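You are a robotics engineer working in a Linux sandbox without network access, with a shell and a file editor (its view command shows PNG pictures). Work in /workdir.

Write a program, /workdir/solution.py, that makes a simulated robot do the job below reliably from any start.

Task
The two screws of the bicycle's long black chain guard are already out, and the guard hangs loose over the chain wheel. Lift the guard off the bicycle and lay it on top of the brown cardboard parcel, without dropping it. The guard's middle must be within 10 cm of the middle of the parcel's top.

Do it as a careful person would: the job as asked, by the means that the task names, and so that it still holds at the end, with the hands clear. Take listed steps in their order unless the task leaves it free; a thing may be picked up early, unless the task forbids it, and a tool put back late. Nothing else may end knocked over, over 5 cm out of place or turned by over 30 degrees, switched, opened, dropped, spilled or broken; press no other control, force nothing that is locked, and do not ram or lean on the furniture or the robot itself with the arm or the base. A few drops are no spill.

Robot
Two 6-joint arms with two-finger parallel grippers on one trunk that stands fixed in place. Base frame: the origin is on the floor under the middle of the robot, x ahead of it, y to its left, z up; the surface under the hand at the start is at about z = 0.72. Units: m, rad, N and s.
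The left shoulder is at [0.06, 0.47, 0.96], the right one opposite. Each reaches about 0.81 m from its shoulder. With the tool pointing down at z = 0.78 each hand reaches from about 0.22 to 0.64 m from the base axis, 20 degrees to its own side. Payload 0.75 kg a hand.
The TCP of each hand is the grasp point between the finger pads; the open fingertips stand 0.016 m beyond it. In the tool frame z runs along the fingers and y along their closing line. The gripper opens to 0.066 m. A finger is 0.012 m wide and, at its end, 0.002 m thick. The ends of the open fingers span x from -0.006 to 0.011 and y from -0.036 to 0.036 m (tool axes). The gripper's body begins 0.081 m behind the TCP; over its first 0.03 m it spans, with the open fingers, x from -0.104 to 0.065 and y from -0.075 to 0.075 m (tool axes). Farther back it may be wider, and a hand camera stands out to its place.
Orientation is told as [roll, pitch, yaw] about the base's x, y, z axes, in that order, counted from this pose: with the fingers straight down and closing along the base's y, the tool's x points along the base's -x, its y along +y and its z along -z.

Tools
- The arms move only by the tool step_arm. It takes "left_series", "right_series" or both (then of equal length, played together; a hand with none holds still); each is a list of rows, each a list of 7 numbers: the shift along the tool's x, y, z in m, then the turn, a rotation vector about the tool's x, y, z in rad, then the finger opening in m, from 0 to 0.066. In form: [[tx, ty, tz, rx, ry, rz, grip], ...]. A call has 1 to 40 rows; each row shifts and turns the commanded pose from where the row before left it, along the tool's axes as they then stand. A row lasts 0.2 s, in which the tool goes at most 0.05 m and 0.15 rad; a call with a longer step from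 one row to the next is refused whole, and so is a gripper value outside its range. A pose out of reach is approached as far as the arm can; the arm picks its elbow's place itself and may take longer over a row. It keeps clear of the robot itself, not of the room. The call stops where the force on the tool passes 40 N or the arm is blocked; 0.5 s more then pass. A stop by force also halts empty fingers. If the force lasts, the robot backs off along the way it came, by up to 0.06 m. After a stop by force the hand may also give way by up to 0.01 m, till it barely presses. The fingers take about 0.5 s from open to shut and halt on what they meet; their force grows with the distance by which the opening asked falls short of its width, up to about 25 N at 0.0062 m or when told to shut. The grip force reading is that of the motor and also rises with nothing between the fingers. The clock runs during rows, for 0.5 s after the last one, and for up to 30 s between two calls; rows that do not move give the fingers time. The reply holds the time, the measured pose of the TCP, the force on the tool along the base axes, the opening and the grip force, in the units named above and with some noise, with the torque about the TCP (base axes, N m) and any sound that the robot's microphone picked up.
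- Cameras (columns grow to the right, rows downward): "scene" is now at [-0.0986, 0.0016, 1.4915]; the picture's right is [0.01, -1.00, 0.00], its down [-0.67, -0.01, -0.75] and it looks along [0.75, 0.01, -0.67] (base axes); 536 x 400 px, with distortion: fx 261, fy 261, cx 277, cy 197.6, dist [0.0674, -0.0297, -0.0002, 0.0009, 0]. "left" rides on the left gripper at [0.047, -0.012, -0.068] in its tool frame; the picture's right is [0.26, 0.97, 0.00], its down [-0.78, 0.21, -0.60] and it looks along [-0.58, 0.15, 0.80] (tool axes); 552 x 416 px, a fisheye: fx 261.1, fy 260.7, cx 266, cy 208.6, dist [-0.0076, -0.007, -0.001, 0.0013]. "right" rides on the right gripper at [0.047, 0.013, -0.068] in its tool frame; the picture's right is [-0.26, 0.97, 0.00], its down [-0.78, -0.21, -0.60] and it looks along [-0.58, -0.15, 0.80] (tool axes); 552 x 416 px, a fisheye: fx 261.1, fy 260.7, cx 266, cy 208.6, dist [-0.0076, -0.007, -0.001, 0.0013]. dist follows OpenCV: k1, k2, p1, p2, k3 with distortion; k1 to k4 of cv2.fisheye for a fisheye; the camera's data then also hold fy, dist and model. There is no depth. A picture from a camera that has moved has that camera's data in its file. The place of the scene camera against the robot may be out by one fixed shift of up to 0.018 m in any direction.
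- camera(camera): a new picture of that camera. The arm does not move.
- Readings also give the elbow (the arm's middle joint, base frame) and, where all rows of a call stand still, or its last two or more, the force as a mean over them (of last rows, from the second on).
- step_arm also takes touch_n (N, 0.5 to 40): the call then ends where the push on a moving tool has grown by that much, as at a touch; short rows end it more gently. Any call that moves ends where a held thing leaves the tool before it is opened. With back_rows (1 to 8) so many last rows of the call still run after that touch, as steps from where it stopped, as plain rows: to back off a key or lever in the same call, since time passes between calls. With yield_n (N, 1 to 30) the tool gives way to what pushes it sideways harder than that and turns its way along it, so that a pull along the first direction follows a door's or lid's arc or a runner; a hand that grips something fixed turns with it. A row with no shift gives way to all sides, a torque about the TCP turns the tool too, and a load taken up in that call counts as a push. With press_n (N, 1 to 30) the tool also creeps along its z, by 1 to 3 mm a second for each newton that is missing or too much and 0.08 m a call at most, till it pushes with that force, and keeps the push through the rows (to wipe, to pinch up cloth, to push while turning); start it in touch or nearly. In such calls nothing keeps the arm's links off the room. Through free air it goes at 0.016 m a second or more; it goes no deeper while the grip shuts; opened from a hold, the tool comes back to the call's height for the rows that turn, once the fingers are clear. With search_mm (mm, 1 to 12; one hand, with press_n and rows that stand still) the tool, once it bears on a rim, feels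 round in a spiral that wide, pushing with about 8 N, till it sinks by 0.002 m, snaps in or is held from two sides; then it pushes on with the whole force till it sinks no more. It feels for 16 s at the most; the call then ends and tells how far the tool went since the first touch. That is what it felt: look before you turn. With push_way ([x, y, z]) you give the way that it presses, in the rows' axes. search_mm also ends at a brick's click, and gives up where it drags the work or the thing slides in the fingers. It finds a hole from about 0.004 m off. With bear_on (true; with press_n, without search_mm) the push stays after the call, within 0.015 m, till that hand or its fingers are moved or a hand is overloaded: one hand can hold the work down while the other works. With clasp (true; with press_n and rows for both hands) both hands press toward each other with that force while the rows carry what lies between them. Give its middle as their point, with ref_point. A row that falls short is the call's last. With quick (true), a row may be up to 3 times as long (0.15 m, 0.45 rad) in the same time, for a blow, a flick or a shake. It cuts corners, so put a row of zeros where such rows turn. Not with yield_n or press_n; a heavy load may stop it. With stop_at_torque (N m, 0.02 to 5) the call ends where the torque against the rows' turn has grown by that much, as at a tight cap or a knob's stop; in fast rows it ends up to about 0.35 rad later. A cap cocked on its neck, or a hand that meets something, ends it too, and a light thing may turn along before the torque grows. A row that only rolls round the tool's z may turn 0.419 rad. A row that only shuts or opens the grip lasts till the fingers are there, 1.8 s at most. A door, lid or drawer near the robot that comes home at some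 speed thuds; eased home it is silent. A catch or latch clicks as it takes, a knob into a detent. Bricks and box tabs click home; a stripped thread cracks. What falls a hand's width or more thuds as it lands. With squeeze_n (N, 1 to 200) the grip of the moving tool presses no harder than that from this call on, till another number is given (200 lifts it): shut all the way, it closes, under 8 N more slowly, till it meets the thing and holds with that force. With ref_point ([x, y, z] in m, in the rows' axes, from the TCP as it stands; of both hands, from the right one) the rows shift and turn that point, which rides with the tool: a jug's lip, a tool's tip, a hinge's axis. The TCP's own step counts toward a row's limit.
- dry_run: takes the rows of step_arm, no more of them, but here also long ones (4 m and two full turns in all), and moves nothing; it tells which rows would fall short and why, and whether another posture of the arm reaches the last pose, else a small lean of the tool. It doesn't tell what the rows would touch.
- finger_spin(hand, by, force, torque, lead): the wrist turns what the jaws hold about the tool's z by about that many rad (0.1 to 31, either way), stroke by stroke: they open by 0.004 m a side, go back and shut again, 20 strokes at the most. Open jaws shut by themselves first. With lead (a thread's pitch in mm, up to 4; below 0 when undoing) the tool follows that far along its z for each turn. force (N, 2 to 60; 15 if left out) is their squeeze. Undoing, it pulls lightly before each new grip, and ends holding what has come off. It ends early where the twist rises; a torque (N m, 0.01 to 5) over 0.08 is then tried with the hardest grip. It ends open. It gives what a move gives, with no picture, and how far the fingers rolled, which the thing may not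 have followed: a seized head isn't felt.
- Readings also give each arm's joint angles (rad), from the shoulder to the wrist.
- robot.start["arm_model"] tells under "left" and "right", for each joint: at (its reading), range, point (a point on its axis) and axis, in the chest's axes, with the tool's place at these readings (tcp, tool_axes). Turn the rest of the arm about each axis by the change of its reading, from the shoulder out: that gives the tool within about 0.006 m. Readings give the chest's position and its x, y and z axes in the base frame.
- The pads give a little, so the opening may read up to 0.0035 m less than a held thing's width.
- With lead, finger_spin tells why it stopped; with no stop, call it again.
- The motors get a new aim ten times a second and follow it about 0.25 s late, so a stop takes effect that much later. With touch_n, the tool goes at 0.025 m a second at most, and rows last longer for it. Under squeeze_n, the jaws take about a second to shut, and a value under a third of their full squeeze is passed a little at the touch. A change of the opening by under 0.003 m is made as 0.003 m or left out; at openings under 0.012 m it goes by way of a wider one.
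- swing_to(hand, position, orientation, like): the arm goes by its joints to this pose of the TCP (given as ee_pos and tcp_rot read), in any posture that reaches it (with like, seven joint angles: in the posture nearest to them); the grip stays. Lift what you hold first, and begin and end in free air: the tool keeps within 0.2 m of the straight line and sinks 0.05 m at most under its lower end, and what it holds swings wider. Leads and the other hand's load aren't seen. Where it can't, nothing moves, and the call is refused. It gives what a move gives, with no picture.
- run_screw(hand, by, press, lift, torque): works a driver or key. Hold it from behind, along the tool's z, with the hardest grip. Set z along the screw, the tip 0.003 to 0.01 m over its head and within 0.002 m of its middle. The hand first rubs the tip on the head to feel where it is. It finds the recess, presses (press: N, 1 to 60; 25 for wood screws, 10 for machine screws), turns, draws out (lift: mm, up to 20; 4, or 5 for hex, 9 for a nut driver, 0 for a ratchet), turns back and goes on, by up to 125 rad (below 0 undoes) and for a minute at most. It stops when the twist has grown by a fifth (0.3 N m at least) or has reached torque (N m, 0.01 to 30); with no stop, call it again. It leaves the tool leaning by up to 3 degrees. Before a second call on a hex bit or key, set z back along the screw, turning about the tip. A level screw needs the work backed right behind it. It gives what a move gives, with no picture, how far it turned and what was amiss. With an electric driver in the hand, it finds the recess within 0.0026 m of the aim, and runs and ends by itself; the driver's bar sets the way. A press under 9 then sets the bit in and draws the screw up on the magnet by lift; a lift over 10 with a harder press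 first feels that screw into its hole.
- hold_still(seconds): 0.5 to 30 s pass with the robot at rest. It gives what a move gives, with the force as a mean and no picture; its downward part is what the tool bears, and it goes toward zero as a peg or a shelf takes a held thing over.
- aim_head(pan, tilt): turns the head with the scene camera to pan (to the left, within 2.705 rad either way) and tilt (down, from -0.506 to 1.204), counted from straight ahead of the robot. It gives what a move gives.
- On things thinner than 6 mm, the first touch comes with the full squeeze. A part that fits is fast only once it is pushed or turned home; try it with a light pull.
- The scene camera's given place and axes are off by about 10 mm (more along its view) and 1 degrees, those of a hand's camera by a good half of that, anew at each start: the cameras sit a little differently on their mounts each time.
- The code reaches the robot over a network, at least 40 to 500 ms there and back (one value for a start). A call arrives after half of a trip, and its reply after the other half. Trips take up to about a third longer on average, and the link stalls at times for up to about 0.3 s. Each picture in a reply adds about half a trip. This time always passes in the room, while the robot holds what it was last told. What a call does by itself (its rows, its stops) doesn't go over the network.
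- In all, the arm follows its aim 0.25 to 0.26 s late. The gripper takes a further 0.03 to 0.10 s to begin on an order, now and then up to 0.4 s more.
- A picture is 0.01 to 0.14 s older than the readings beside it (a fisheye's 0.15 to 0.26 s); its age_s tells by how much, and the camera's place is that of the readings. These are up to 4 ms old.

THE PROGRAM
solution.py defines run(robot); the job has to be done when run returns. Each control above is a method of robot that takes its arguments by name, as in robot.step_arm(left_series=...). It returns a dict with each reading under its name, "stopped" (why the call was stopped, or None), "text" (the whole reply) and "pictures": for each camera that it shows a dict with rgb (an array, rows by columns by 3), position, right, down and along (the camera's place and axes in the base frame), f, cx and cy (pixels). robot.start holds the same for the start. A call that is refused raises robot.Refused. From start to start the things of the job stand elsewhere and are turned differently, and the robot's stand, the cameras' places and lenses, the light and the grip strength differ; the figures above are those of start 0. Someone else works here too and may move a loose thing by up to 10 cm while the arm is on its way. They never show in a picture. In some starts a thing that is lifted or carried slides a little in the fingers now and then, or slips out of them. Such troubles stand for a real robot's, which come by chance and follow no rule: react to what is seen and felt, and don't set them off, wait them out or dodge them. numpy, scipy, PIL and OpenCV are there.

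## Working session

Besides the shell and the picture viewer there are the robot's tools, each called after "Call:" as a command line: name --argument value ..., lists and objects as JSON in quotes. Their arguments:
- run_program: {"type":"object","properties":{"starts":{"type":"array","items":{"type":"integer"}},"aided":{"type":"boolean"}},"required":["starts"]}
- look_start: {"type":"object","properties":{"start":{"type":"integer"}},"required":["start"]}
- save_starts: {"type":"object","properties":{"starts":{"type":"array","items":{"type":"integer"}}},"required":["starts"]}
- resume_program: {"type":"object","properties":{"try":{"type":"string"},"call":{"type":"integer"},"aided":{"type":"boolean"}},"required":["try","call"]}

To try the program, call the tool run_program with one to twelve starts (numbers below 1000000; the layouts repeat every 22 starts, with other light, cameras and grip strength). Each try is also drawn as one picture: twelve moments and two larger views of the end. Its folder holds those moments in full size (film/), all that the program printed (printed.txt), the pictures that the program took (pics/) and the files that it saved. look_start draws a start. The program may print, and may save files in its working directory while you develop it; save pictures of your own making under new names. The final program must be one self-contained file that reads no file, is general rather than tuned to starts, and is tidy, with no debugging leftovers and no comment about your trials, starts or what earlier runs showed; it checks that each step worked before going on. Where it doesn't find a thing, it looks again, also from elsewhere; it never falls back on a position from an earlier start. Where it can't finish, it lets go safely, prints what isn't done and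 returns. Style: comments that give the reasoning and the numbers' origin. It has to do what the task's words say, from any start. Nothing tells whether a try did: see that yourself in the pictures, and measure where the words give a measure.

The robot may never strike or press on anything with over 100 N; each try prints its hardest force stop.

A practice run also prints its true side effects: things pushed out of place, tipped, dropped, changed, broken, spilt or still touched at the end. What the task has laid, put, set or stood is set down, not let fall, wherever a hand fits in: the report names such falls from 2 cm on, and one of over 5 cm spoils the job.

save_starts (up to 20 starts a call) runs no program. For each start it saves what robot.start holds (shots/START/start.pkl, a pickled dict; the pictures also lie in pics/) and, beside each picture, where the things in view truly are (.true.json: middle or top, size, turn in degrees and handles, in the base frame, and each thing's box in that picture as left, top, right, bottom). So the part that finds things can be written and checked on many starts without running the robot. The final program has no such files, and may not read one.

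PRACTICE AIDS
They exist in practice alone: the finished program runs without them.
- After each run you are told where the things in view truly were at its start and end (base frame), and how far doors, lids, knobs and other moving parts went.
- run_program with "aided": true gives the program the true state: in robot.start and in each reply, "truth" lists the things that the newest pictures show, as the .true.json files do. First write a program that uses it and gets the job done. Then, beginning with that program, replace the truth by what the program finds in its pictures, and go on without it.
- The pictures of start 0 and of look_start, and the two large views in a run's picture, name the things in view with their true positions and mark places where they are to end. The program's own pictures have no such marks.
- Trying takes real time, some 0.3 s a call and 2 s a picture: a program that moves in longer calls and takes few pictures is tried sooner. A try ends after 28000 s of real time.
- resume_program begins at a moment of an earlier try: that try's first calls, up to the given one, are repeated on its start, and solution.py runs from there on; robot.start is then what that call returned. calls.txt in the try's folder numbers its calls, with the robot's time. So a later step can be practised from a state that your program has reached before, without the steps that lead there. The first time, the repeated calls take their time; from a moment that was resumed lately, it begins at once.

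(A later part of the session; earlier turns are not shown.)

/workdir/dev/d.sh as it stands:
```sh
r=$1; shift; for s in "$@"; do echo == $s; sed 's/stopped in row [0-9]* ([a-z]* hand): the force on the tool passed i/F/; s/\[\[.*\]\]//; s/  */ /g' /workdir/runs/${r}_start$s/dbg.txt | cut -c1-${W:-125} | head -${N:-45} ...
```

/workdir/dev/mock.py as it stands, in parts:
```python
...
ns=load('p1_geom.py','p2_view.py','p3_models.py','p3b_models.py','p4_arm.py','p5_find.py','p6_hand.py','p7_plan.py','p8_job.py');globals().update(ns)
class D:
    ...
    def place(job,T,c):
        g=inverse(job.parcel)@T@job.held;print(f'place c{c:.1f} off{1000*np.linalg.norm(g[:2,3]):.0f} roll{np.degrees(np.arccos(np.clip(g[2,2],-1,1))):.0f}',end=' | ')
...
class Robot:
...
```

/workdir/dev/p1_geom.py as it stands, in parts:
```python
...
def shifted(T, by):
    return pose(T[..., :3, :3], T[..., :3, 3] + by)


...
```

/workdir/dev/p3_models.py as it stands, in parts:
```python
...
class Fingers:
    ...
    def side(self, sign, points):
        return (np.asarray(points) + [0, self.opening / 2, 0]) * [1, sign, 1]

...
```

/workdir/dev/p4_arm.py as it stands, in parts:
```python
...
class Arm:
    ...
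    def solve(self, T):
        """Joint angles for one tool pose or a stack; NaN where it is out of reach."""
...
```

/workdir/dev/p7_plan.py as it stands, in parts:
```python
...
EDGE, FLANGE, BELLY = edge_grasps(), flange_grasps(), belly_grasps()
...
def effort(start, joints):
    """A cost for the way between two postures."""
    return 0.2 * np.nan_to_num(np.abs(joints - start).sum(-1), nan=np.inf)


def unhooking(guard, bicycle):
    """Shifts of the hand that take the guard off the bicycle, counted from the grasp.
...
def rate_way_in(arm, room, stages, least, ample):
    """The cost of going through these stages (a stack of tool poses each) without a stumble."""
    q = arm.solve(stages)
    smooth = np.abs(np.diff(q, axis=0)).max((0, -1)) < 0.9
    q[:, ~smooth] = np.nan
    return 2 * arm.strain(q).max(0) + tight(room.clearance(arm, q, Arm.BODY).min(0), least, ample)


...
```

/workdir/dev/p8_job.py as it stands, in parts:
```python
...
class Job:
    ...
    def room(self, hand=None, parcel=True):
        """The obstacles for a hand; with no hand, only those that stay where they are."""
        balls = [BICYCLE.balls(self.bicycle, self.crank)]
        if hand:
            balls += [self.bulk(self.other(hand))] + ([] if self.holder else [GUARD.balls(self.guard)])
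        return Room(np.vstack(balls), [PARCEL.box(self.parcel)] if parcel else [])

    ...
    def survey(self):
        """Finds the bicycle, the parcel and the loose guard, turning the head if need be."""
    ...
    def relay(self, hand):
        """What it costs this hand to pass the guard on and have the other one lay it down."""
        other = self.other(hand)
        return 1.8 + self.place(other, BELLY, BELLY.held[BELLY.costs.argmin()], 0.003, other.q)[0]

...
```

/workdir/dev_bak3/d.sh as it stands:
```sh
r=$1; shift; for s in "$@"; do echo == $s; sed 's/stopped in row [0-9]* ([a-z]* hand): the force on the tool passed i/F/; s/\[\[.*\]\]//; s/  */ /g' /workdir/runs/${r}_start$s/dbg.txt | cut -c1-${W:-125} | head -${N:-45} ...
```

Call:
run_program --starts '[500,503,505,484]'

```text
start 500: the program ran to its end; ended at 103 s after 52 calls; force stops 0; side effects: none; picture: runs/072_start500/film.png
truly, at the start (base frame, m): chain guard middle [0.555, 0.273, 1.022], turned -92.0 degrees; parcel middle [0.385, 0.05, 0.795], turned -116.0 degrees; rear guard bracket middle [0.549, 0.387, 1.11], turned to 0.0 degrees (shut 0.0, open 0.0); front wheel middle [0.572, -0.471, 1.063], turned to -0.6 degrees (shut 0.0, open 360.0); stand catch middle [0.53, 0.681, 1.092], turned to -0.0 degrees (shut 0.0, open 90.0); rear sprocket middle [0.565, 0.647, 1.112], turned to -2.3 degrees (shut 0.0, open 360.0); right pedal middle [0.462, 0.282, 0.942], turned to 0.0 degrees (shut 0.0, open 360.0); rear wheel middle [0.612, 0.647, 1.112], turned to 0.0 degrees (shut 0.0, open 360.0); rear brake stirrup middle [0.609, 0.292, 1.053], slid to -0.0 (shut 0.0, open 0.004); front brake stirrup middle [0.589, -0.298, 1.407], slid to -0.0 (shut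 0.0, open 0.004); flat screwdriver middle [0.356, -0.524, 0.731], turned -30.0 degrees; bicycle middle [0.612, 0.374, 1.34], turned -90.0 degrees; bicycle stand middle [0.611, 0.63, 0.887], turned to -0.0 degrees (shut 0.0, open 72.0)
truly, at the end (base frame, m): chain guard middle [0.391, 0.039, 0.866], turned 123.0 degrees; parcel middle [0.385, 0.05, 0.795], turned -116.0 degrees; rear guard bracket middle [0.549, 0.387, 1.11], turned to -0.0 degrees (shut 0.0, open 0.0); front wheel middle [0.572, -0.471, 1.062], turned to -0.6 degrees (shut 0.0, open 360.0); rear sprocket middle [0.565, 0.647, 1.112], turned to -3.4 degrees (shut 0.0, open 360.0); right pedal middle [0.462, 0.281, 0.941], turned to 0.0 degrees (shut 0.0, open 360.0); rear wheel middle [0.612, 0.647, 1.112], turned to 0.0 degrees (shut 0.0, open 360.0); rear brake stirrup middle [0.609, 0.292, 1.053], slid to -0.0 (shut 0.0, open 0.004); flat screwdriver middle [0.356, -0.524, 0.731], turned -30.0 degrees; bicycle middle [0.612, 0.374, 1.34], turned -90.0 degrees
truly, parts that move: rear guard bracket turns from 0 (shut) to 0 (open) degrees: 0 at the start, 0 to 0 on the way, -0 at the end; front wheel turns from 0 (shut) to 360 (open) degrees: -0.6 at the start, -0.6 to -0.6 on the way, -0.6 at the end; stand catch turns from 0 (shut) to 90 (open) degrees: -0 at the start, -0 to -0 on the way, -0 at the end; rear sprocket turns from 0 (shut) to 360 (open) degrees: -2.3 at the start, -3.4 to -2.3 on the way, -3.4 at the end; right pedal turns from 0 (shut) to 360 (open) degrees: 0 at the start, 0 to 0 on the way, 0 at the end; rear wheel turns from 0 (shut) to 360 (open) degrees: 0 at the start, 0 to 0 on the way, 0 at the end; rear brake stirrup slides from 0 (shut) to 4 (open) mm: -0 at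 the start, -0 to -0 on the way, -0 at the end; front brake stirrup slides from 0 (shut) to 4 (open) mm: -0 at the start, -0 to -0 on the way, -0 at the end
The guard lies on the parcel.

start 503: the program ran to its end; ended at 207 s after 101 calls; force stops 0; side effects: none; picture: runs/072_start503/film.png
truly, at the start (base frame, m): chain guard middle [0.605, 0.073, 1.022], turned -92.0 degrees; parcel middle [0.477, -0.249, 0.795], turned -102.0 degrees; stand catch middle [0.58, 0.481, 1.092], turned to -0.0 degrees (shut 0.0, open 90.0); rear sprocket middle [0.615, 0.447, 1.112], turned to -2.3 degrees (shut 0.0, open 360.0); rear wheel middle [0.662, 0.447, 1.112], turned to 0.0 degrees (shut 0.0, open 360.0); front wheel middle [0.622, -0.671, 1.063], turned to -0.6 degrees (shut 0.0, open 360.0); rear guard bracket middle [0.599, 0.187, 1.11], turned to 0.0 degrees (shut 0.0, open 0.0); front brake stirrup middle [0.639, -0.498, 1.407], slid to -0.0 (shut 0.0, open 0.004); long brake rod middle [0.639, -0.235, 1.269], slid to -0.0 (shut -0.001, open 0.005); upper bell crank middle [0.64, -0.375, 1.423], turned to -0.0 degrees (shut -3.0, open 15.0)
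truly, at the end (base frame, m): chain guard middle [0.495, -0.247, 0.885], turned 89.0 degrees; parcel middle [0.477, -0.249, 0.795], turned -102.0 degrees; rear sprocket middle [0.615, 0.447, 1.112], turned to -3.5 degrees (shut 0.0, open 360.0); rear wheel middle [0.661, 0.447, 1.112], turned to 0.0 degrees (shut 0.0, open 360.0); front wheel middle [0.621, -0.671, 1.062], turned to -0.6 degrees (shut 0.0, open 360.0); front brake stirrup middle [0.638, -0.498, 1.406], slid to -0.0 (shut 0.0, open 0.004); rear guard bracket middle [0.599, 0.187, 1.11], turned to -0.0 degrees (shut 0.0, open 0.0); long brake rod middle [0.639, -0.235, 1.269], slid to -0.0 (shut -0.001, open 0.005); upper bell crank middle [0.64, -0.375, 1.423], turned to -0.0 degrees (shut -3.0, open 15.0)
truly, parts that move: stand catch turns from 0 (shut) to 90 (open) degrees: -0 at the start, -0 to -0 on the way, -0 at the end; rear sprocket turns from 0 (shut) to 360 (open) degrees: -2.3 at the start, -3.5 to -2.3 on the way, -3.5 at the end; rear wheel turns from 0 (shut) to 360 (open) degrees: 0 at the start, 0 to 0 on the way, 0 at the end; front wheel turns from 0 (shut) to 360 (open) degrees: -0.6 at the start, -0.6 to -0.6 on the way, -0.6 at the end; rear guard bracket turns from 0 (shut) to 0 (open) degrees: 0 at the start, 0 to 0 on the way, -0 at the end; front brake stirrup slides from 0 (shut) to 4 (open) mm: -0 at the start, -0 to -0 on the way, -0 at the end; long brake rod slides from -1 (shut) to 5 (open) mm: -0 at the start, -0 to -0 on the way, -0 at the end; upper bell crank turns from -3 (shut) to 15 (open) degrees: -0 at the start, -0 to -0 on the way, -0 at the end
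Setback: the guard is not where the hand expected it
The guard lies on the parcel.

start 505: the program ran to its end; ended at 113 s after 55 calls; force stops 0; side effects: none; picture: runs/072_start505/film.png
truly, at the start (base frame, m): chain guard middle [0.555, 0.273, 1.022], turned -92.0 degrees; parcel middle [0.385, 0.036, 0.795], turned -44.0 degrees; rear guard bracket middle [0.549, 0.387, 1.11], turned to 0.0 degrees (shut 0.0, open 0.0); front wheel middle [0.572, -0.471, 1.063], turned to -0.6 degrees (shut 0.0, open 360.0); stand catch middle [0.53, 0.681, 1.092], turned to -0.0 degrees (shut 0.0, open 90.0); rear sprocket middle [0.565, 0.647, 1.112], turned to -2.3 degrees (shut 0.0, open 360.0); right pedal middle [0.462, 0.282, 0.942], turned to 0.0 degrees (shut 0.0, open 360.0); rear wheel middle [0.612, 0.647, 1.112], turned to 0.0 degrees (shut 0.0, open 360.0); rear brake stirrup middle [0.609, 0.292, 1.053], slid to -0.0 (shut 0.0, open 0.004); front brake stirrup middle [0.589, -0.298, 1.407], slid to -0.0 (shut 0.0, open 0.004); flat screwdriver middle [0.356, -0.524, 0.731], turned -30.0 degrees; bicycle middle [0.612, 0.374, 1.34], turned -90.0 degrees; bicycle stand middle [0.611, 0.63, 0.887], turned to -0.0 degrees (shut 0.0, open 72.0)
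truly, at the end (base frame, m): chain guard middle [0.381, 0.024, 0.866], turned 126.0 degrees; parcel middle [0.385, 0.036, 0.795], turned -44.0 degrees; rear guard bracket middle [0.549, 0.387, 1.11], turned to -0.0 degrees (shut 0.0, open 0.0); front wheel middle [0.572, -0.471, 1.063], turned to -0.6 degrees (shut 0.0, open 360.0); rear sprocket middle [0.565, 0.647, 1.113], turned to -4.7 degrees (shut 0.0, open 360.0); right pedal middle [0.462, 0.28, 0.94], turned to 0.0 degrees (shut 0.0, open 360.0); rear wheel middle [0.612, 0.647, 1.112], turned to 0.0 degrees (shut 0.0, open 360.0); rear brake stirrup middle [0.609, 0.292, 1.053], slid to -0.0 (shut 0.0, open 0.004); flat screwdriver middle [0.356, -0.524, 0.731], turned -30.0 degrees; bicycle middle [0.612, 0.374, 1.34], turned -90.0 degrees
truly, parts that move: rear guard bracket turns from 0 (shut) to 0 (open) degrees: 0 at the start, 0 to 0 on the way, -0 at the end; front wheel turns from 0 (shut) to 360 (open) degrees: -0.6 at the start, -0.6 to -0.6 on the way, -0.6 at the end; stand catch turns from 0 (shut) to 90 (open) degrees: -0 at the start, -0 to -0 on the way, -0 at the end; rear sprocket turns from 0 (shut) to 360 (open) degrees: -2.3 at the start, -4.7 to -2.3 on the way, -4.7 at the end; right pedal turns from 0 (shut) to 360 (open) degrees: 0 at the start, 0 to 0 on the way, 0 at the end; rear wheel turns from 0 (shut) to 360 (open) degrees: 0 at the start, 0 to 0 on the way, 0 at the end; rear brake stirrup slides from 0 (shut) to 4 (open) mm: -0 at the start, -0 to -0 on the way, -0 at the end; front brake stirrup slides from 0 (shut) to 4 (open) mm: -0 at the start, -0 to -0 on the way, -0 at the end
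The guard lies on the parcel.

start 484: the program ran to its end; ended at 104 s after 55 calls; force stops 0; side effects: none; picture: runs/072_start484/film.png
truly, at the start (base frame, m): chain guard middle [0.605, 0.323, 1.022], turned -92.0 degrees; parcel middle [0.441, -0.056, 0.795], turned 61.0 degrees; rear guard bracket middle [0.599, 0.437, 1.11], turned to 0.0 degrees (shut 0.0, open 0.0); right pedal middle [0.512, 0.332, 0.942], turned to 0.0 degrees (shut 0.0, open 360.0); front wheel middle [0.622, -0.421, 1.063], turned to -0.6 degrees (shut 0.0, open 360.0); rear sprocket middle [0.615, 0.697, 1.112], turned to -2.3 degrees (shut 0.0, open 360.0); rear brake stirrup middle [0.659, 0.342, 1.053], slid to -0.0 (shut 0.0, open 0.004); rear wheel middle [0.662, 0.697, 1.112], turned to 0.0 degrees (shut 0.0, open 360.0); flat screwdriver middle [0.406, -0.474, 0.731], turned -30.0 degrees
truly, at the end (base frame, m): chain guard middle [0.448, -0.045, 0.866], turned 26.0 degrees; parcel middle [0.441, -0.056, 0.795], turned 61.0 degrees; rear guard bracket middle [0.6, 0.437, 1.11], turned to -0.0 degrees (shut 0.0, open 0.0); front wheel middle [0.622, -0.421, 1.063], turned to -0.6 degrees (shut 0.0, open 360.0); right pedal middle [0.512, 0.331, 0.941], turned to 0.0 degrees (shut 0.0, open 360.0); rear sprocket middle [0.615, 0.697, 1.113], turned to -3.5 degrees (shut 0.0, open 360.0); rear brake stirrup middle [0.66, 0.342, 1.053], slid to -0.0 (shut 0.0, open 0.004); flat screwdriver middle [0.406, -0.474, 0.731], turned -30.0 degrees; rear wheel middle [0.662, 0.697, 1.112], turned to 0.0 degrees (shut 0.0, open 360.0)
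truly, parts that move: rear guard bracket turns from 0 (shut) to 0 (open) degrees: 0 at the start, 0 to 0 on the way, -0 at the end; right pedal turns from 0 (shut) to 360 (open) degrees: 0 at the start, 0 to 0 on the way, 0 at the end; front wheel turns from 0 (shut) to 360 (open) degrees: -0.6 at the start, -0.6 to -0.6 on the way, -0.6 at the end; rear sprocket turns from 0 (shut) to 360 (open) degrees: -2.3 at the start, -3.5 to -2.3 on the way, -3.5 at the end; rear brake stirrup slides from 0 (shut) to 4 (open) mm: -0 at the start, -0 to -0 on the way, -0 at the end; rear wheel turns from 0 (shut) to 360 (open) degrees: 0 at the start, 0 to 0 on the way, 0 at the end; pedal crank turns from 0 (shut) to 360 (open) degrees: -1 at the start, -1.5 to -1 on the way, -1.5 at the end; stand catch turns from 0 (shut) to 90 (open) degrees: -0 at the start, -0 to -0 on the way, -0 at the end
The guard lies on the parcel.
```

```bash
cd /workdir/dev; N=60 W=110 sh d.sh 072 500 503; N=40 W=100 sh d.sh 072 505 484 | grep -v see
```

```text
== 500
[0] survey [ 568 297 1021] [396 71] s2.00 z-0.29 cr221
pick left E 39 [1.8 2.5 1.7 2.7 2.8 1.8 3.2]
[1] see 0.85 25,114,91
[2] see 0.87 49,109,103
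[3] see 0.74 49,95,26
[4] see 0.72 44,65,14
 in [-1 1 0] [0 0 0] w58
#20 grip
shut 0.0402
 [-1 -2 -6] [ 1 1 -1] w36
 [-1 0 7] [-1 -1 1] w31
 [0 1 2] [0 0 0] w31
 [0 0 1] [0 0 0] w31
 [0 0 2] [0 0 0] w31
 [ 0 -1 3] [0 0 0] w31
#29 lay
[5] hold 0.81 44,57,-0 z-13,-99,-2
[6] parcel 1.00 [0.385 0.043 0.87 ] tilt0
cost 2.5
place c2.5 at[-20 20 -1] roll35 yaw60
[7] parcel 1.00 [0.386 0.044 0.87 ] tilt0
[8] hold 0.92 46,58,-0 z-23,-97,5
place c1.9 at[-20 0 -1] roll35 yaw60
 [ 0 0 -1] [0 0 0] w31
 [ 0 -2 9] [-1 -1 0] w65
 [2 1 5] [0 0 0] w66
[9] left 0.33 40,39,28
gap 0.012
 [0 0 0] [0 0 0] w66
[10] survey [392 32 865] [386 42] s1.64 z0.94 cr221
== 503
[0] survey [ 619 66 1031] [ 480 -259] s2.00 z-0.29 cr221
pick left E 46 [3.5 3.7 3.8 3.9 4.4]
[1] see 0.81 20,89,98
[2] see 0.82 12,102,106
[3] see 0.84 25,93,26
[4] see 0.77 37,66,14
 in [-1 1 0] [0 0 0] w58
#24 grip
shut 0.0414
 [-1 -3 -7] [0 0 0] w37
 ! t53 n6 e66 p[ 573 47 1131] q[0.67, 0.46, 1.06, 0.15, 0.52, -0.93] f[ 2 -3 -15]
 [-1 -2 -9] [ 1 0 -1] w35
 ! t56 n6 e76 p[ 569 43 1140] q[0.68, 0.46, 1.03, 0.09, 0.53, -0.85] f[ 19 -18 -10]
 [ 5 -2 -12] [0 1 1] w31
 [-2 6 21] [-1 -2 0] w31
 [0 2 6] [-1 -1 0] w31
 [-1 0 2] [0 0 0] w31
#34 lay
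[5] hold 0.67 43,60,-0 z19,-98,6
[6] parcel 1.00 [ 0.479 -0.245 0.87 ] tilt0
cost inf
#38 hand_over
meet 2.2 5 
[7] hold 0.77 43,60,1 z20,-98,-2
[8] see 0.62 25,-77,130
[9] see 0.52 9,-110,116
[10] see 0.52 1,-128,105
[11] see 0.49 1,-127,106
SETBACK the guard is not where the hand expected it
#58 lay
[12] hold 0.79 43,61,1 z21,-98,-2
[13] parcel 1.00 [ 0.479 -0.245 0.87 ] tilt0
cost inf
#62 hand_over
meet 2.0 3 
[14] hold 0.74 45,62,2 z21,-98,-4
[15] see 0.88 70,-60,134
[16] see 0.87 60,-99,109
[17] see 0.88 41,-51,39
 in [ 1 -1 -1] [0 0 0] w40
shut 0.0027
[18] hold 0.89 31,-4,14 z-21,98,1
cost 1.6
place c1.6 at[ 0 -20 42] roll140 yaw12
[19] parcel 1.00 [ 0.483 -0.24 0.87 ] tilt0
[20] hold 1.00 32,-2,15 z-22,98,-4
place c1.1 at[ 0 -20 46] roll130 yaw12
 [2 2 7] [ 0 -1 0] w3
 [1 2 5] [ 0 -1 0] w40
 [3 1 3] [ 0 -1 0] w40
[21] left 0.48 31,11,27
gap 0.021
 [0 0 0] [0 0 0] w40
[22] survey [ 507 -235 888] [ 481 -250] s1.69 z-1.00 cr221
== 505
[0] survey [ 555 290 1019] [385 49] s2.00 z-0.29 cr221
pick left E 39 [1.7 1.5 2.4 2.5 2.6 1.6]
 in [ 0 0 -2] [0 0 0] w58
#23 grip
shut 0.0408
 [-1 -3 -6] [ 1 1 -1] w36
 [-1 -2 -3] [ 0 0 -1] w34
 [1 1 9] [-2 -1 1] w31
 [0 1 2] [0 0 1] w31
 [-1 0 2] [0 0 0] w31
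 [-1 0 2] [0 0 0] w31
#32 lay
[5] hold 0.89 45,57,0 z-11,-99,1
[6] parcel 1.00 [0.386 0.036 0.87 ] tilt0
cost 2.2
place c2.2 at[20 20 -1] roll35 yaw-12
[7] parcel 1.00 [0.382 0.036 0.87 ] tilt0
[8] hold 0.87 45,57,0 z-15,-99,1
place c1.3 at[ 0 20 -1] roll35 yaw-12
 [ 1 0 -1] [0 0 0] w31
 [ 2 -2 6] [-1 0 0] w66
 [4 1 7] [ 0 -1 0] w66
[9] left 0.40 45,56,27
gap 0.007
 [0 0 0] [0 0 0] w66
[10] survey [383 23 863] [387 36] s1.68 z0.93 cr221
== 484
[0] survey [ 590 322 1035] [432 -61] s2.00 z-0.28 cr221
pick left E 39 [2. 2.1 1.9 2.3 2. 2.7 3. ]
 in [ 0 1 -1] [0 0 0] w58
#23 grip
shut 0.0406
 [-2 -5 -3] [ 0 1 -1] w36
 [ 2 2 -11] [0 1 0] w35
 [-1 0 14] [-1 -2 0] w32
 [0 0 6] [-1 -1 0] w32
 [0 0 3] [0 0 0] w32
 [-1 1 1] [0 0 0] w32
#32 lay
[5] hold 0.89 47,57,1 z-13,-99,-6
[6] parcel 1.00 [ 0.443 -0.056 0.87 ] tilt0
cost 2.3
place c2.3 at[20 20 -1] roll35 yaw-36
[7] parcel 1.00 [ 0.443 -0.056 0.87 ] tilt0
[8] hold 0.98 48,59,1 z-13,-99,-6
place c2.1 at[20 20 1] roll40 yaw-36
 [0 1 1] [0 0 0] w31
 [ 0 -3 4] [-1 0 0] w66
 [-1 -5 -1] [ 0 0 -1] w66
[9] left 0.48 47,48,-15
gap 0.031
 [0 0 0] [0 0 0] w66
[10] survey [444 -44 871] [442 -56] s1.70 z0.92 cr221
```

View /workdir/runs/072_start500/film.png

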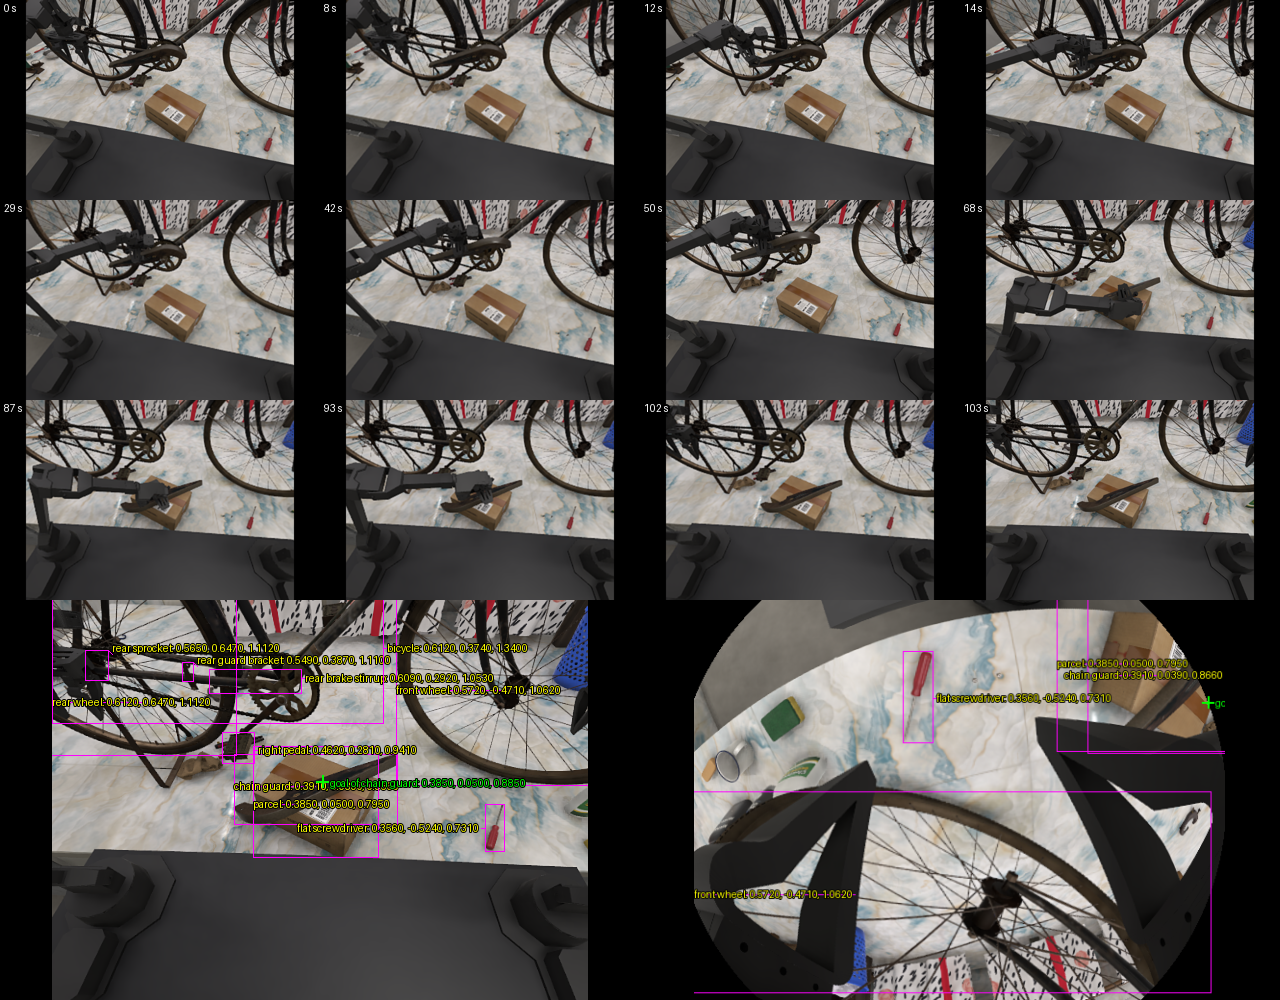

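```bash
cd /workdir/dev; cat p4_arm.py; cat mock.py mall.sh
```

```text
# ---------------------------------------------------------------- arms

class Arm:
    """Kinematics and bulk of one arm.

    Lengths and limits are those of robot.start["arm_model"], the limits less about 0.1 rad.
    The wrist stays bent its first way, by 0.2 rad or more: a straight one cannot follow rows.
    """

    UPPER, FORE, HAND = np.array([0.0596, 0, 0.3]), 0.3, 0.2
    LOW = np.array([-2.6, -1.7, 0.45, -2.95, 0.2, -2.95])
    HIGH = np.array([2.6, 1.18, 3.0, 2.95, 2.12, 2.95])
    LEVERS = np.array([5, 5, 4, 2, 2, 2])       # about how far a rad moves the load (dm)
    # Folded with the fingers down, as the robot usually waits, or turned aside from there.
    RESTS = np.array([[waist, lean, 1.585, 0, 1.9, 0]
                      for waist in np.arange(-1.2, 1.3, 0.3) for lean in (-0.34, -0.55)])
    STRETCHED = 1.35                # with less at the elbow, friction tends to stop the arm
    # Rail, motor, wrist and the two cameras: (x, y, z, radius) in the tool frame.
    BODY = np.array([[0, y, -0.09, 0.023] for y in (-0.056, -0.028, 0, 0.028, 0.056)]
                    + [[0, 0, -0.12, 0.04], [0, 0, -0.16, 0.04], [0, 0, -0.2, 0.045],
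                       [-0.05, 0, -0.105, 0.028], [-0.085, 0, -0.12, 0.034], [0.05, 0, -0.077, 0.022]])
    FINGER = np.array([[0.004, 0.002, 0.012, 0.005], [0.002, 0.006, -0.001, 0.008],
                       [0, 0.01, -0.016, 0.012], [0, 0.015, -0.036, 0.017], [0, 0.017, -0.06, 0.02]])

    def __init__(self, side):
        self.sign = -1 if side == "left" else 1
        self.shoulder = np.array([0.06, -0.47 * self.sign, 0.96])

    def links(self, q):
        """Tool pose and elbow at one set of joint angles, or at a stack."""
        q = np.moveaxis(np.asarray(q), -1, 0)
        R = about(self.sign * Z, q[0]) @ about(Y, q[1])
        elbow = self.shoulder + R @ self.UPPER
        R = R @ about(Y, q[2])
        wrist = elbow + self.FORE * R[..., 2]
        R = R @ about(self.sign * Z, q[3]) @ about(Y, q[4]) @ about(self.sign * Z, q[5])
        return pose(R, wrist + self.HAND * R[..., 2]), elbow

    def solve(self, T):
        """Joint angles for one tool pose or a stack; NaN where it is out of reach."""
        upper, lean = np.linalg.norm(self.UPPER), np.arctan2(self.UPPER[0], self.UPPER[2])
        x, y, z = np.moveaxis(T[..., :3, 3] - self.HAND * T[..., :3, 2] - self.shoulder, -1, 0)
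        fold = (x * x + y * y + z * z - upper ** 2 - self.FORE ** 2) / (2 * upper * self.FORE)
        fold, waist = np.arccos(np.clip(fold, -1, 1)), np.arctan2(y, x)
        rise = (np.arctan2(np.hypot(x, y), z)
                - np.arctan2(self.FORE * np.sin(fold), upper + self.FORE * np.cos(fold)))
        W = np.swapaxes(about(Z, waist) @ about(Y, rise + fold), -1, -2) @ T[..., :3, :3]
        q = np.stack([self.sign * waist, rise - lean, fold + lean,
                      self.sign * np.arctan2(W[..., 1, 2], W[..., 0, 2]),
                      np.arccos(np.clip(W[..., 2, 2], -1, 1)),
                      self.sign * np.arctan2(W[..., 2, 1], -W[..., 2, 0])], -1)
        return np.where(((q > self.LOW) & (q < self.HIGH)).all(-1, keepdims=True), q, np.nan)

    def strain(self, q):
        """A cost for a stretched arm, and for joints with no room left for corrections."""
        left = np.minimum(q - self.LOW, self.HIGH - q) / [0.2, 0.2, 0.3, 0.3, 0.35, 0.3]
        stretch = np.maximum(self.STRETCHED - q[..., 2], 0) / 0.6
        return np.nan_to_num((np.clip(1 - left, 0, 1) ** 2).sum(-1) + stretch ** 2, nan=np.inf)

    def gripper(self, opening):
        """Balls (x, y, z, radius) that cover the hand, in the tool frame."""
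        finger = self.FINGER + [0, opening / 2, 0, 0]
        return np.vstack([finger, finger * [1, -1, 1, 1], self.BODY])

    def balls(self, q, load):
        """Centres and radii of the balls of `load` (tool frame) and of the two long links."""
        T, elbow = self.links(q)
        wrist = T[..., :3, 3] - self.HAND * T[..., :3, 2]
        share = np.linspace(0, 1, 8)[1:, None]
        fore = wrist[..., None, :] + share * (elbow - wrist)[..., None, :]
        upper = elbow[..., None, :] + share[:5] * (self.shoulder - elbow)[..., None, :]
        return (np.concatenate([apply(T, load[:, :3]), fore, upper], -2),
                np.r_[load[:, 3], np.full(12, 0.042)])


def box_gap(points, T, half):
    """Signed distance of points from a box about the pose T."""
    out = np.abs((points - T[:3, 3]) @ T[:3, :3]) - half
    return np.linalg.norm(np.maximum(out, 0), axis=-1) + np.minimum(out.max(-1), 0)


class Room:
    """What an arm has to keep clear of: balls, boxes and the counter."""

    # The robot's own shoulder plate, and its neck with the head.
    TRUNK = [(pose(position=[-0.03, 0, 0.8]), np.array([0.18, 0.56, 0.095])),
             (pose(position=[-0.14, 0, 1.25]), np.array([0.08, 0.08, 0.33]))]

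    def __init__(self, balls, boxes=()):
        self.radii, self.tree, self.boxes = balls[:, 3], cKDTree(balls[:, :3]), boxes

    def gap(self, points):
        far, index = self.tree.query(points, distance_upper_bound=0.17)
        gap = np.minimum(far - np.append(self.radii, 0)[index], points[..., 2] - TABLE)
        return np.minimum.reduce([gap] + [box_gap(points, *box) for box in self.boxes])

    def gaps(self, arm, q, load):
        """The gaps of all the balls of the arm and its load, for a stack of joint angles."""
        centres, radii = arm.balls(q, load)
        # The robot blocks a move within 12 mm of its trunk; beyond that, knowing the trunk's
        # place exactly, it needs far less of a margin there than from what a camera has placed.
        trunk = np.minimum(*(box_gap(centres, *box) for box in self.TRUNK)) - radii
        gaps = np.minimum(self.gap(centres) - radii, 2.5 * (trunk - 0.012))
        # What the hand holds must also keep off the arm's own links.
        own = np.min([np.linalg.norm(centres[..., :-12, :] - centres[..., [i], :], axis=-1) for i in range(-10, 0)], 0)
        gaps[..., :-12] = np.minimum(gaps[..., :-12], own - radii[:-12] - 0.02)
        # And with the wrist over the shoulder the first joint would have to spin to follow the tool.
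        wrist = np.linalg.norm((centres[..., -12, :] - arm.shoulder)[..., :2], axis=-1)
        gaps[..., -12] = np.minimum(gaps[..., -12], wrist - 0.06)
        return gaps

    def clearance(self, arm, q, load):
        """The least of those gaps; minus infinity for a pose that is out of reach."""
        gap, reached = np.full(q.shape[:-1], -np.inf), ~np.isnan(q[..., 0])
        if reached.any():
            gap[reached] = self.gaps(arm, q[reached], load).min(-1)
        return gap


def between(a, b, step=0.03):
    """Joint angles from a to b, both included, at most `step` rad apart."""
    return np.linspace(a, b, int(np.abs(b - a).max() / step) + 2)


def through(corners):
    """Closely spaced joint angles along a path that is given by its corners."""
    return np.vstack([corners[0]] + [between(a, b)[1:] for a, b in zip(corners, corners[1:])])


def eased(arm, room, load, path, count=40):
    """The path pulled taut like a rubber band that everything near it pushes away."""
    run = np.r_[0, np.cumsum(np.linalg.norm(np.diff(path, axis=0) * Arm.LEVERS, axis=1) + 1e-9)]
    band = np.column_stack([np.interp(np.linspace(0, run[-1], count), run, joint) for joint in path.T])

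    def energy(inner):
        band[1:-1] = inner.reshape(-1, 6) / Arm.LEVERS
        gaps = room.gaps(arm, band[1:-1, None] + 0.002 * np.eye(7, 6, -1), load)
        crowd = (np.maximum(1 - gaps / 0.06, 0) ** 6).sum(-1) ** 0.5    # mainly the nearest ball's
        legs = np.diff(band, axis=0) * Arm.LEVERS
        slope = (crowd[:, 1:] - crowd[:, :1]) / 0.002 / Arm.LEVERS - 2 * np.diff(legs, axis=0)
        return crowd[:, 0].sum() + (legs ** 2).sum(), slope.ravel()

    limits = np.column_stack([np.minimum(arm.LOW, path.min(0)), np.maximum(arm.HIGH, path.max(0))])
    best = minimize(energy, (band[1:-1] * Arm.LEVERS).ravel(), jac=True, method="L-BFGS-B",
                    bounds=np.tile(limits * Arm.LEVERS[:, None], (count - 2, 1)), options={"maxfun": 50})
    band[1:-1] = best.x.reshape(-1, 6) / Arm.LEVERS
    return through(band)


def find_way(arm, room, load, start, goal, margin):
    """A joint path that keeps `margin` from the room, or None (RRT-connect).

    A ball that is closer than that at an end only has to draw away as the path leaves the end.
    """
    ends, chance = np.array([start, goal]), np.random.default_rng(0)
    low, high = np.minimum(arm.LOW, ends.min(0)), np.maximum(arm.HIGH, ends.max(0))
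    balls, tight = arm.balls(ends, load)[0], room.gaps(arm, ends, load)

    def spare(q):
        away = np.linalg.norm(arm.balls(q, load)[0][:, None] - balls, axis=-1)
        needed = np.minimum(tight, np.maximum(tight.min(1, keepdims=True), 0.005)) - 0.003 + 0.2 * away
        return (room.gaps(arm, q, load) - np.minimum(margin, needed.min(1))).min(-1)

    def grow(tree, aim):
        """Adds a branch towards the aim; a tree is a list of paths from its root."""
        near = min(tree, key=lambda path: np.abs(path[-1] - aim) @ Arm.LEVERS)
        line = between(near[-1], aim)
        reached = np.append(spare(line) >= 0, False).argmin()
        if reached < 2:
            return None
        tree.append(near + [line[reached - 1 if reached == len(line) else reached // 2]])
        return tree[-1]

    def straightened(path):
        """The path pulled straight, a stretch and a few joints at a time."""
        for _ in range(100):
            i, j = np.sort(np.clip(chance.integers(-10, len(path) + 10, 2), 0, len(path) - 1))
            stretch = np.where(chance.random(6) < 0.5, np.linspace(path[i], path[j], j - i + 1), path[i:j + 1])
            if spare(stretch[::2]).min() >= 0:
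                path[i:j + 1] = stretch
        return path

    trees, found = ([[start]], [[goal]]), [ends] if spare(through(ends)).min() >= 0 else []
    for attempt in range(0 if found else 800):
        side = attempt % 2
        # Aims lie between the ends, or round an outlying twig: that gets out of narrow places.
        twigs = np.array([path[-1] for path in trees[side]])
        outlying = twigs[(np.abs(twigs - twigs.mean(0)).sum(1) * chance.random(len(twigs))).argmax()]
        middle = outlying if attempt % 6 < 4 else start + chance.random() * (goal - start)
        aims = np.clip(middle + chance.normal(size=(12, 6)) * chance.uniform(0.2, 2) / Arm.LEVERS, low, high)
        one = grow(trees[side], aims[spare(aims).argmax()])
        other = one and grow(trees[1 - side], one[-1])
        if other and np.allclose(one[-1], other[-1]):
            found.append((one + other[-2::-1])[::1 - 2 * side])
            if len(found) == 5:
                break
    if not found:
        return None
    path = through(min(found, key=lambda way: np.abs(np.diff(way, axis=0)).sum()))
    path = path if found[0] is ends else straightened(path)
    band = eased(arm, room, load, path)
    DBG.way(arm, room, load, path, band, spare(band).min(), margin)
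    return band if spare(band).min() > -0.005 else path     # a band can jump over something thin
import sys,time,os
from bk import *
ns=load('p1_geom.py','p2_view.py','p3_models.py','p3b_models.py','p4_arm.py','p5_find.py','p6_hand.py','p7_plan.py','p8_job.py');globals().update(ns)
class D:
    ROUNDS=1
    say=staticmethod(lambda *a:print(*a,end=' | '));variant=staticmethod(lambda V:V[0])
    fit=step=survey=staticmethod(lambda *a:None)
    @staticmethod
    def way(arm,room,load,path,band,spare,margin):
        f=lambda p:'/'.join(f'{1000*x:.0f}' for x in np.percentile(room.clearance(arm,p,load),[0,15]))+f' L{np.linalg.norm(np.diff(p,axis=0)*Arm.LEVERS,axis=1).sum():.0f}'
        if os.environ.get('W') or margin<.03 or spare<-.005: print(f'(m{1000*margin:.0f} {f(path)} > {f(band)} sp{1000*spare:.0f})',end=' ')
    @staticmethod
    def place(job,T,c):
        g=inverse(job.parcel)@T@job.held;print(f'place c{c:.1f} off{1000*np.linalg.norm(g[:2,3]):.0f} roll{np.degrees(np.arccos(np.clip(g[2,2],-1,1))):.0f}',end=' | ')
ns['DBG']=D
class Robot:
    def __init__(s,n):
        s.start=pickle.load(open(f'../shots/{n}/start.pkl','rb'));s.r=dict(s.start);s.r['stopped']=None;s.rows=0;s.trace=[]
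        s.q={h:np.delete(s.start[h+'_joint angles'],2) for h in HANDS}
        for h in HANDS: s.put(h,s.q[h])
    def put(s,h,q):
        s.q[h]=q;T=Arm(h).links(q)[0];s.r[h+'_ee_pos']=T[:3,3];s.r[h+'_tcp_rot']=Rotation.from_matrix(T[:3,:3]@DOWN).as_euler('xyz');s.r[h+'_joint angles']=np.insert(q,2,0);s.trace.append((h,q))
    def step_arm(s,**k):
        for h in HANDS:
            for r in k.get(h+'_series',[]):
                a=Arm(h);a.LOW=a.LOW-.15;a.HIGH=a.HIGH+.15
                q=a.solve(a.links(s.q[h])[0]@pose(turn(r[3:6]),r[:3]));s.rows+=1
                if np.isnan(q).any(): print('NAN',end=' ');break
                s.put(h,q);s.r[h+'_grip_width']=r[6] or s.width
        return s.r
    def swing_to(s,hand,like,**k): s.put(hand,np.delete(like,2));print('swing',end=' ');return s.r
    def hold_still(s,**k): return s.r
    def aim_head(s,**k): return s.r
    def camera(s,**k): return s.start
def go(n,move=(0,0)):
    rb=Robot(n);ns['Hand'].PLAY=np.zeros(6);job=ns['Job'](rb);t=time.time();print(n,end=': ');job.survey();job.parcel=shifted(job.parcel,[*move,0])
    class V:
        hide_balls=lambda *a:None
    def hold(): job.guard=job.holder.tool@job.held;return V()
    job.sight=lambda *a:0;job.bicycle_moved=lambda v:False;job.check_hold=hold;job.overview=lambda *a:None
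    g0=job.grasp
    def grasp(hand,family,*a): rb.width=.03 if family is ns["EDGE"] else np.mean(family.widths);g0(hand,family,*a)
    job.grasp=grasp;al,fp=ns['align'],ns['find_parcel'];ns['align']=lambda v,m,T,*a,**k:(T,1);ns['find_parcel']=lambda v:None
    try:
        job.pick();job.lay()
        for h in job.hands: job.withdraw(h)
    except ns['Setback'] as e: print('SETBACK',e,end=' ')
    ns['align'],ns['find_parcel']=al,fp;print('rows',rb.rows,f'{time.time()-t:.0f}s');return job,rb
if __name__=='__main__':
    for n in map(int,sys.argv[1:]): go(n)
export OMP_NUM_THREADS=1; (python3 mock.py 0 1 2 3 4 5 6 7 8 9 10 > /tmp/a.txt 2>&1 &  python3 mock.py 11 12 13 14 15 16 17 18 19 20 21 > /tmp/b.txt 2>&1; wait); cat /tmp/a.txt /tmp/b.txt | sed 's/\[\[.*\]\]//; s/pick left/L/; s/pick right/R/; s/place //g' | cut -c1-200
```

```bash
cd /workdir/dev; cat > fd.py <<'E'
from mock import *
for n in map(int,sys.argv[1:]):
    rb=Robot(n);job=ns['Job'](rb);job.survey();o=f'{n}: '
    for h in job.hands:
        tools=job.guard@EDGE.tools;q=h.arm.solve(tools)
        out=unhooking(job.guard,job.bicycle)
        stages=np.stack([*job.guard@EDGE.looks,tools,*(shifted(tools,by) for by in out)])
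        c=EDGE.costs+.5*effort(h.q,q)+rate_way_in(h.arm,job.room(h),stages,-.008,.02)
        if not np.isfinite(c).any(): continue
        k=c.argmin();o+=f' {h.side[0]} pick{c[k]:.1f}'
        for rolls in ([25,30,35,40],[140,145,150,155]):
            EDGE.rolls=np.radians(rolls);cost,T=job.place(h,EDGE,EDGE.held[k],.03,q[k]);o+=f' {cost:.1f}'
            if T is not None and rolls[0]>90: o+=f' q{np.round(h.arm.solve(T),1).tolist()}'
        o+=f' relay{job.relay(h):.1f}'
    print(o)
E
export OMP_NUM_THREADS=1; (python fd.py 0 1 2 3 4 5 6 7 9 10 > o0 2>&1 & python fd.py 11 12 13 14 15 16 17 18 19 20 21 > o1 2>&1; wait); cat o0 o1
```

```text
0:  l pick0.5 2.7 3.7 q[1.2, 0.5, 1.5, -1.2, 0.6, 0.0] relay3.4
1:  l pick1.0 inf inf relay3.4
2:  l pick0.4 7.1 4.7 q[0.8, 0.5, 1.6, 0.9, 0.4, -2.8] relay3.7
3:  l pick2.9 7.5 inf relay3.8
4:  l pick0.8 4.6 10.7 q[1.3, 0.8, 1.1, -1.2, 1.0, 0.2] relay4.6
5: 
6:  l pick0.5 3.6 4.4 q[0.9, 0.5, 1.5, 1.2, 0.3, -2.9] relay3.6
7:  l pick2.9 inf inf relay6.8
9:  l pick1.6 6.8 9.8 q[0.9, 0.7, 1.3, 1.2, 0.3, -2.6] relay4.3
10:  l pick0.5 2.9 4.6 q[1.2, 0.6, 1.5, -1.2, 0.4, -0.1] relay3.5
11:  l pick0.4 6.1 9.7 q[1.0, 0.6, 1.4, 1.1, 0.5, -2.9] relay3.9
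12:  l pick0.7 inf inf relay5.1 r pick7.7 2.3 3.5 q[0.2, 0.3, 2.2, 1.7, 1.1, -0.4] relayinf
13:  l pick0.7 3.6 5.6 q[0.9, 0.5, 1.5, 1.3, 0.3, -2.9] relay3.7
14:  l pick0.7 7.6 8.3 q[1.4, 0.8, 1.2, -1.2, 0.9, 0.2] relay5.0
15:  l pick0.5 5.5 6.6 q[1.2, 0.9, 1.0, -1.2, 1.4, 0.3] relay4.6
16:  l pick0.4 3.1 2.2 q[1.4, 0.6, 1.6, -1.3, 1.2, 0.5] relay3.8
17:  l pick1.3 inf inf relay3.6
18:  l pick0.8 inf inf relay3.1
19:  l pick1.4 inf inf relay3.3
20:  l pick1.2 6.2 9.7 q[1.1, 0.8, 1.2, -1.1, 0.5, -0.0] relay4.1
21:  l pick0.4 3.5 2.4 q[1.4, 0.6, 1.6, -1.4, 1.1, 0.5] relay3.4
```

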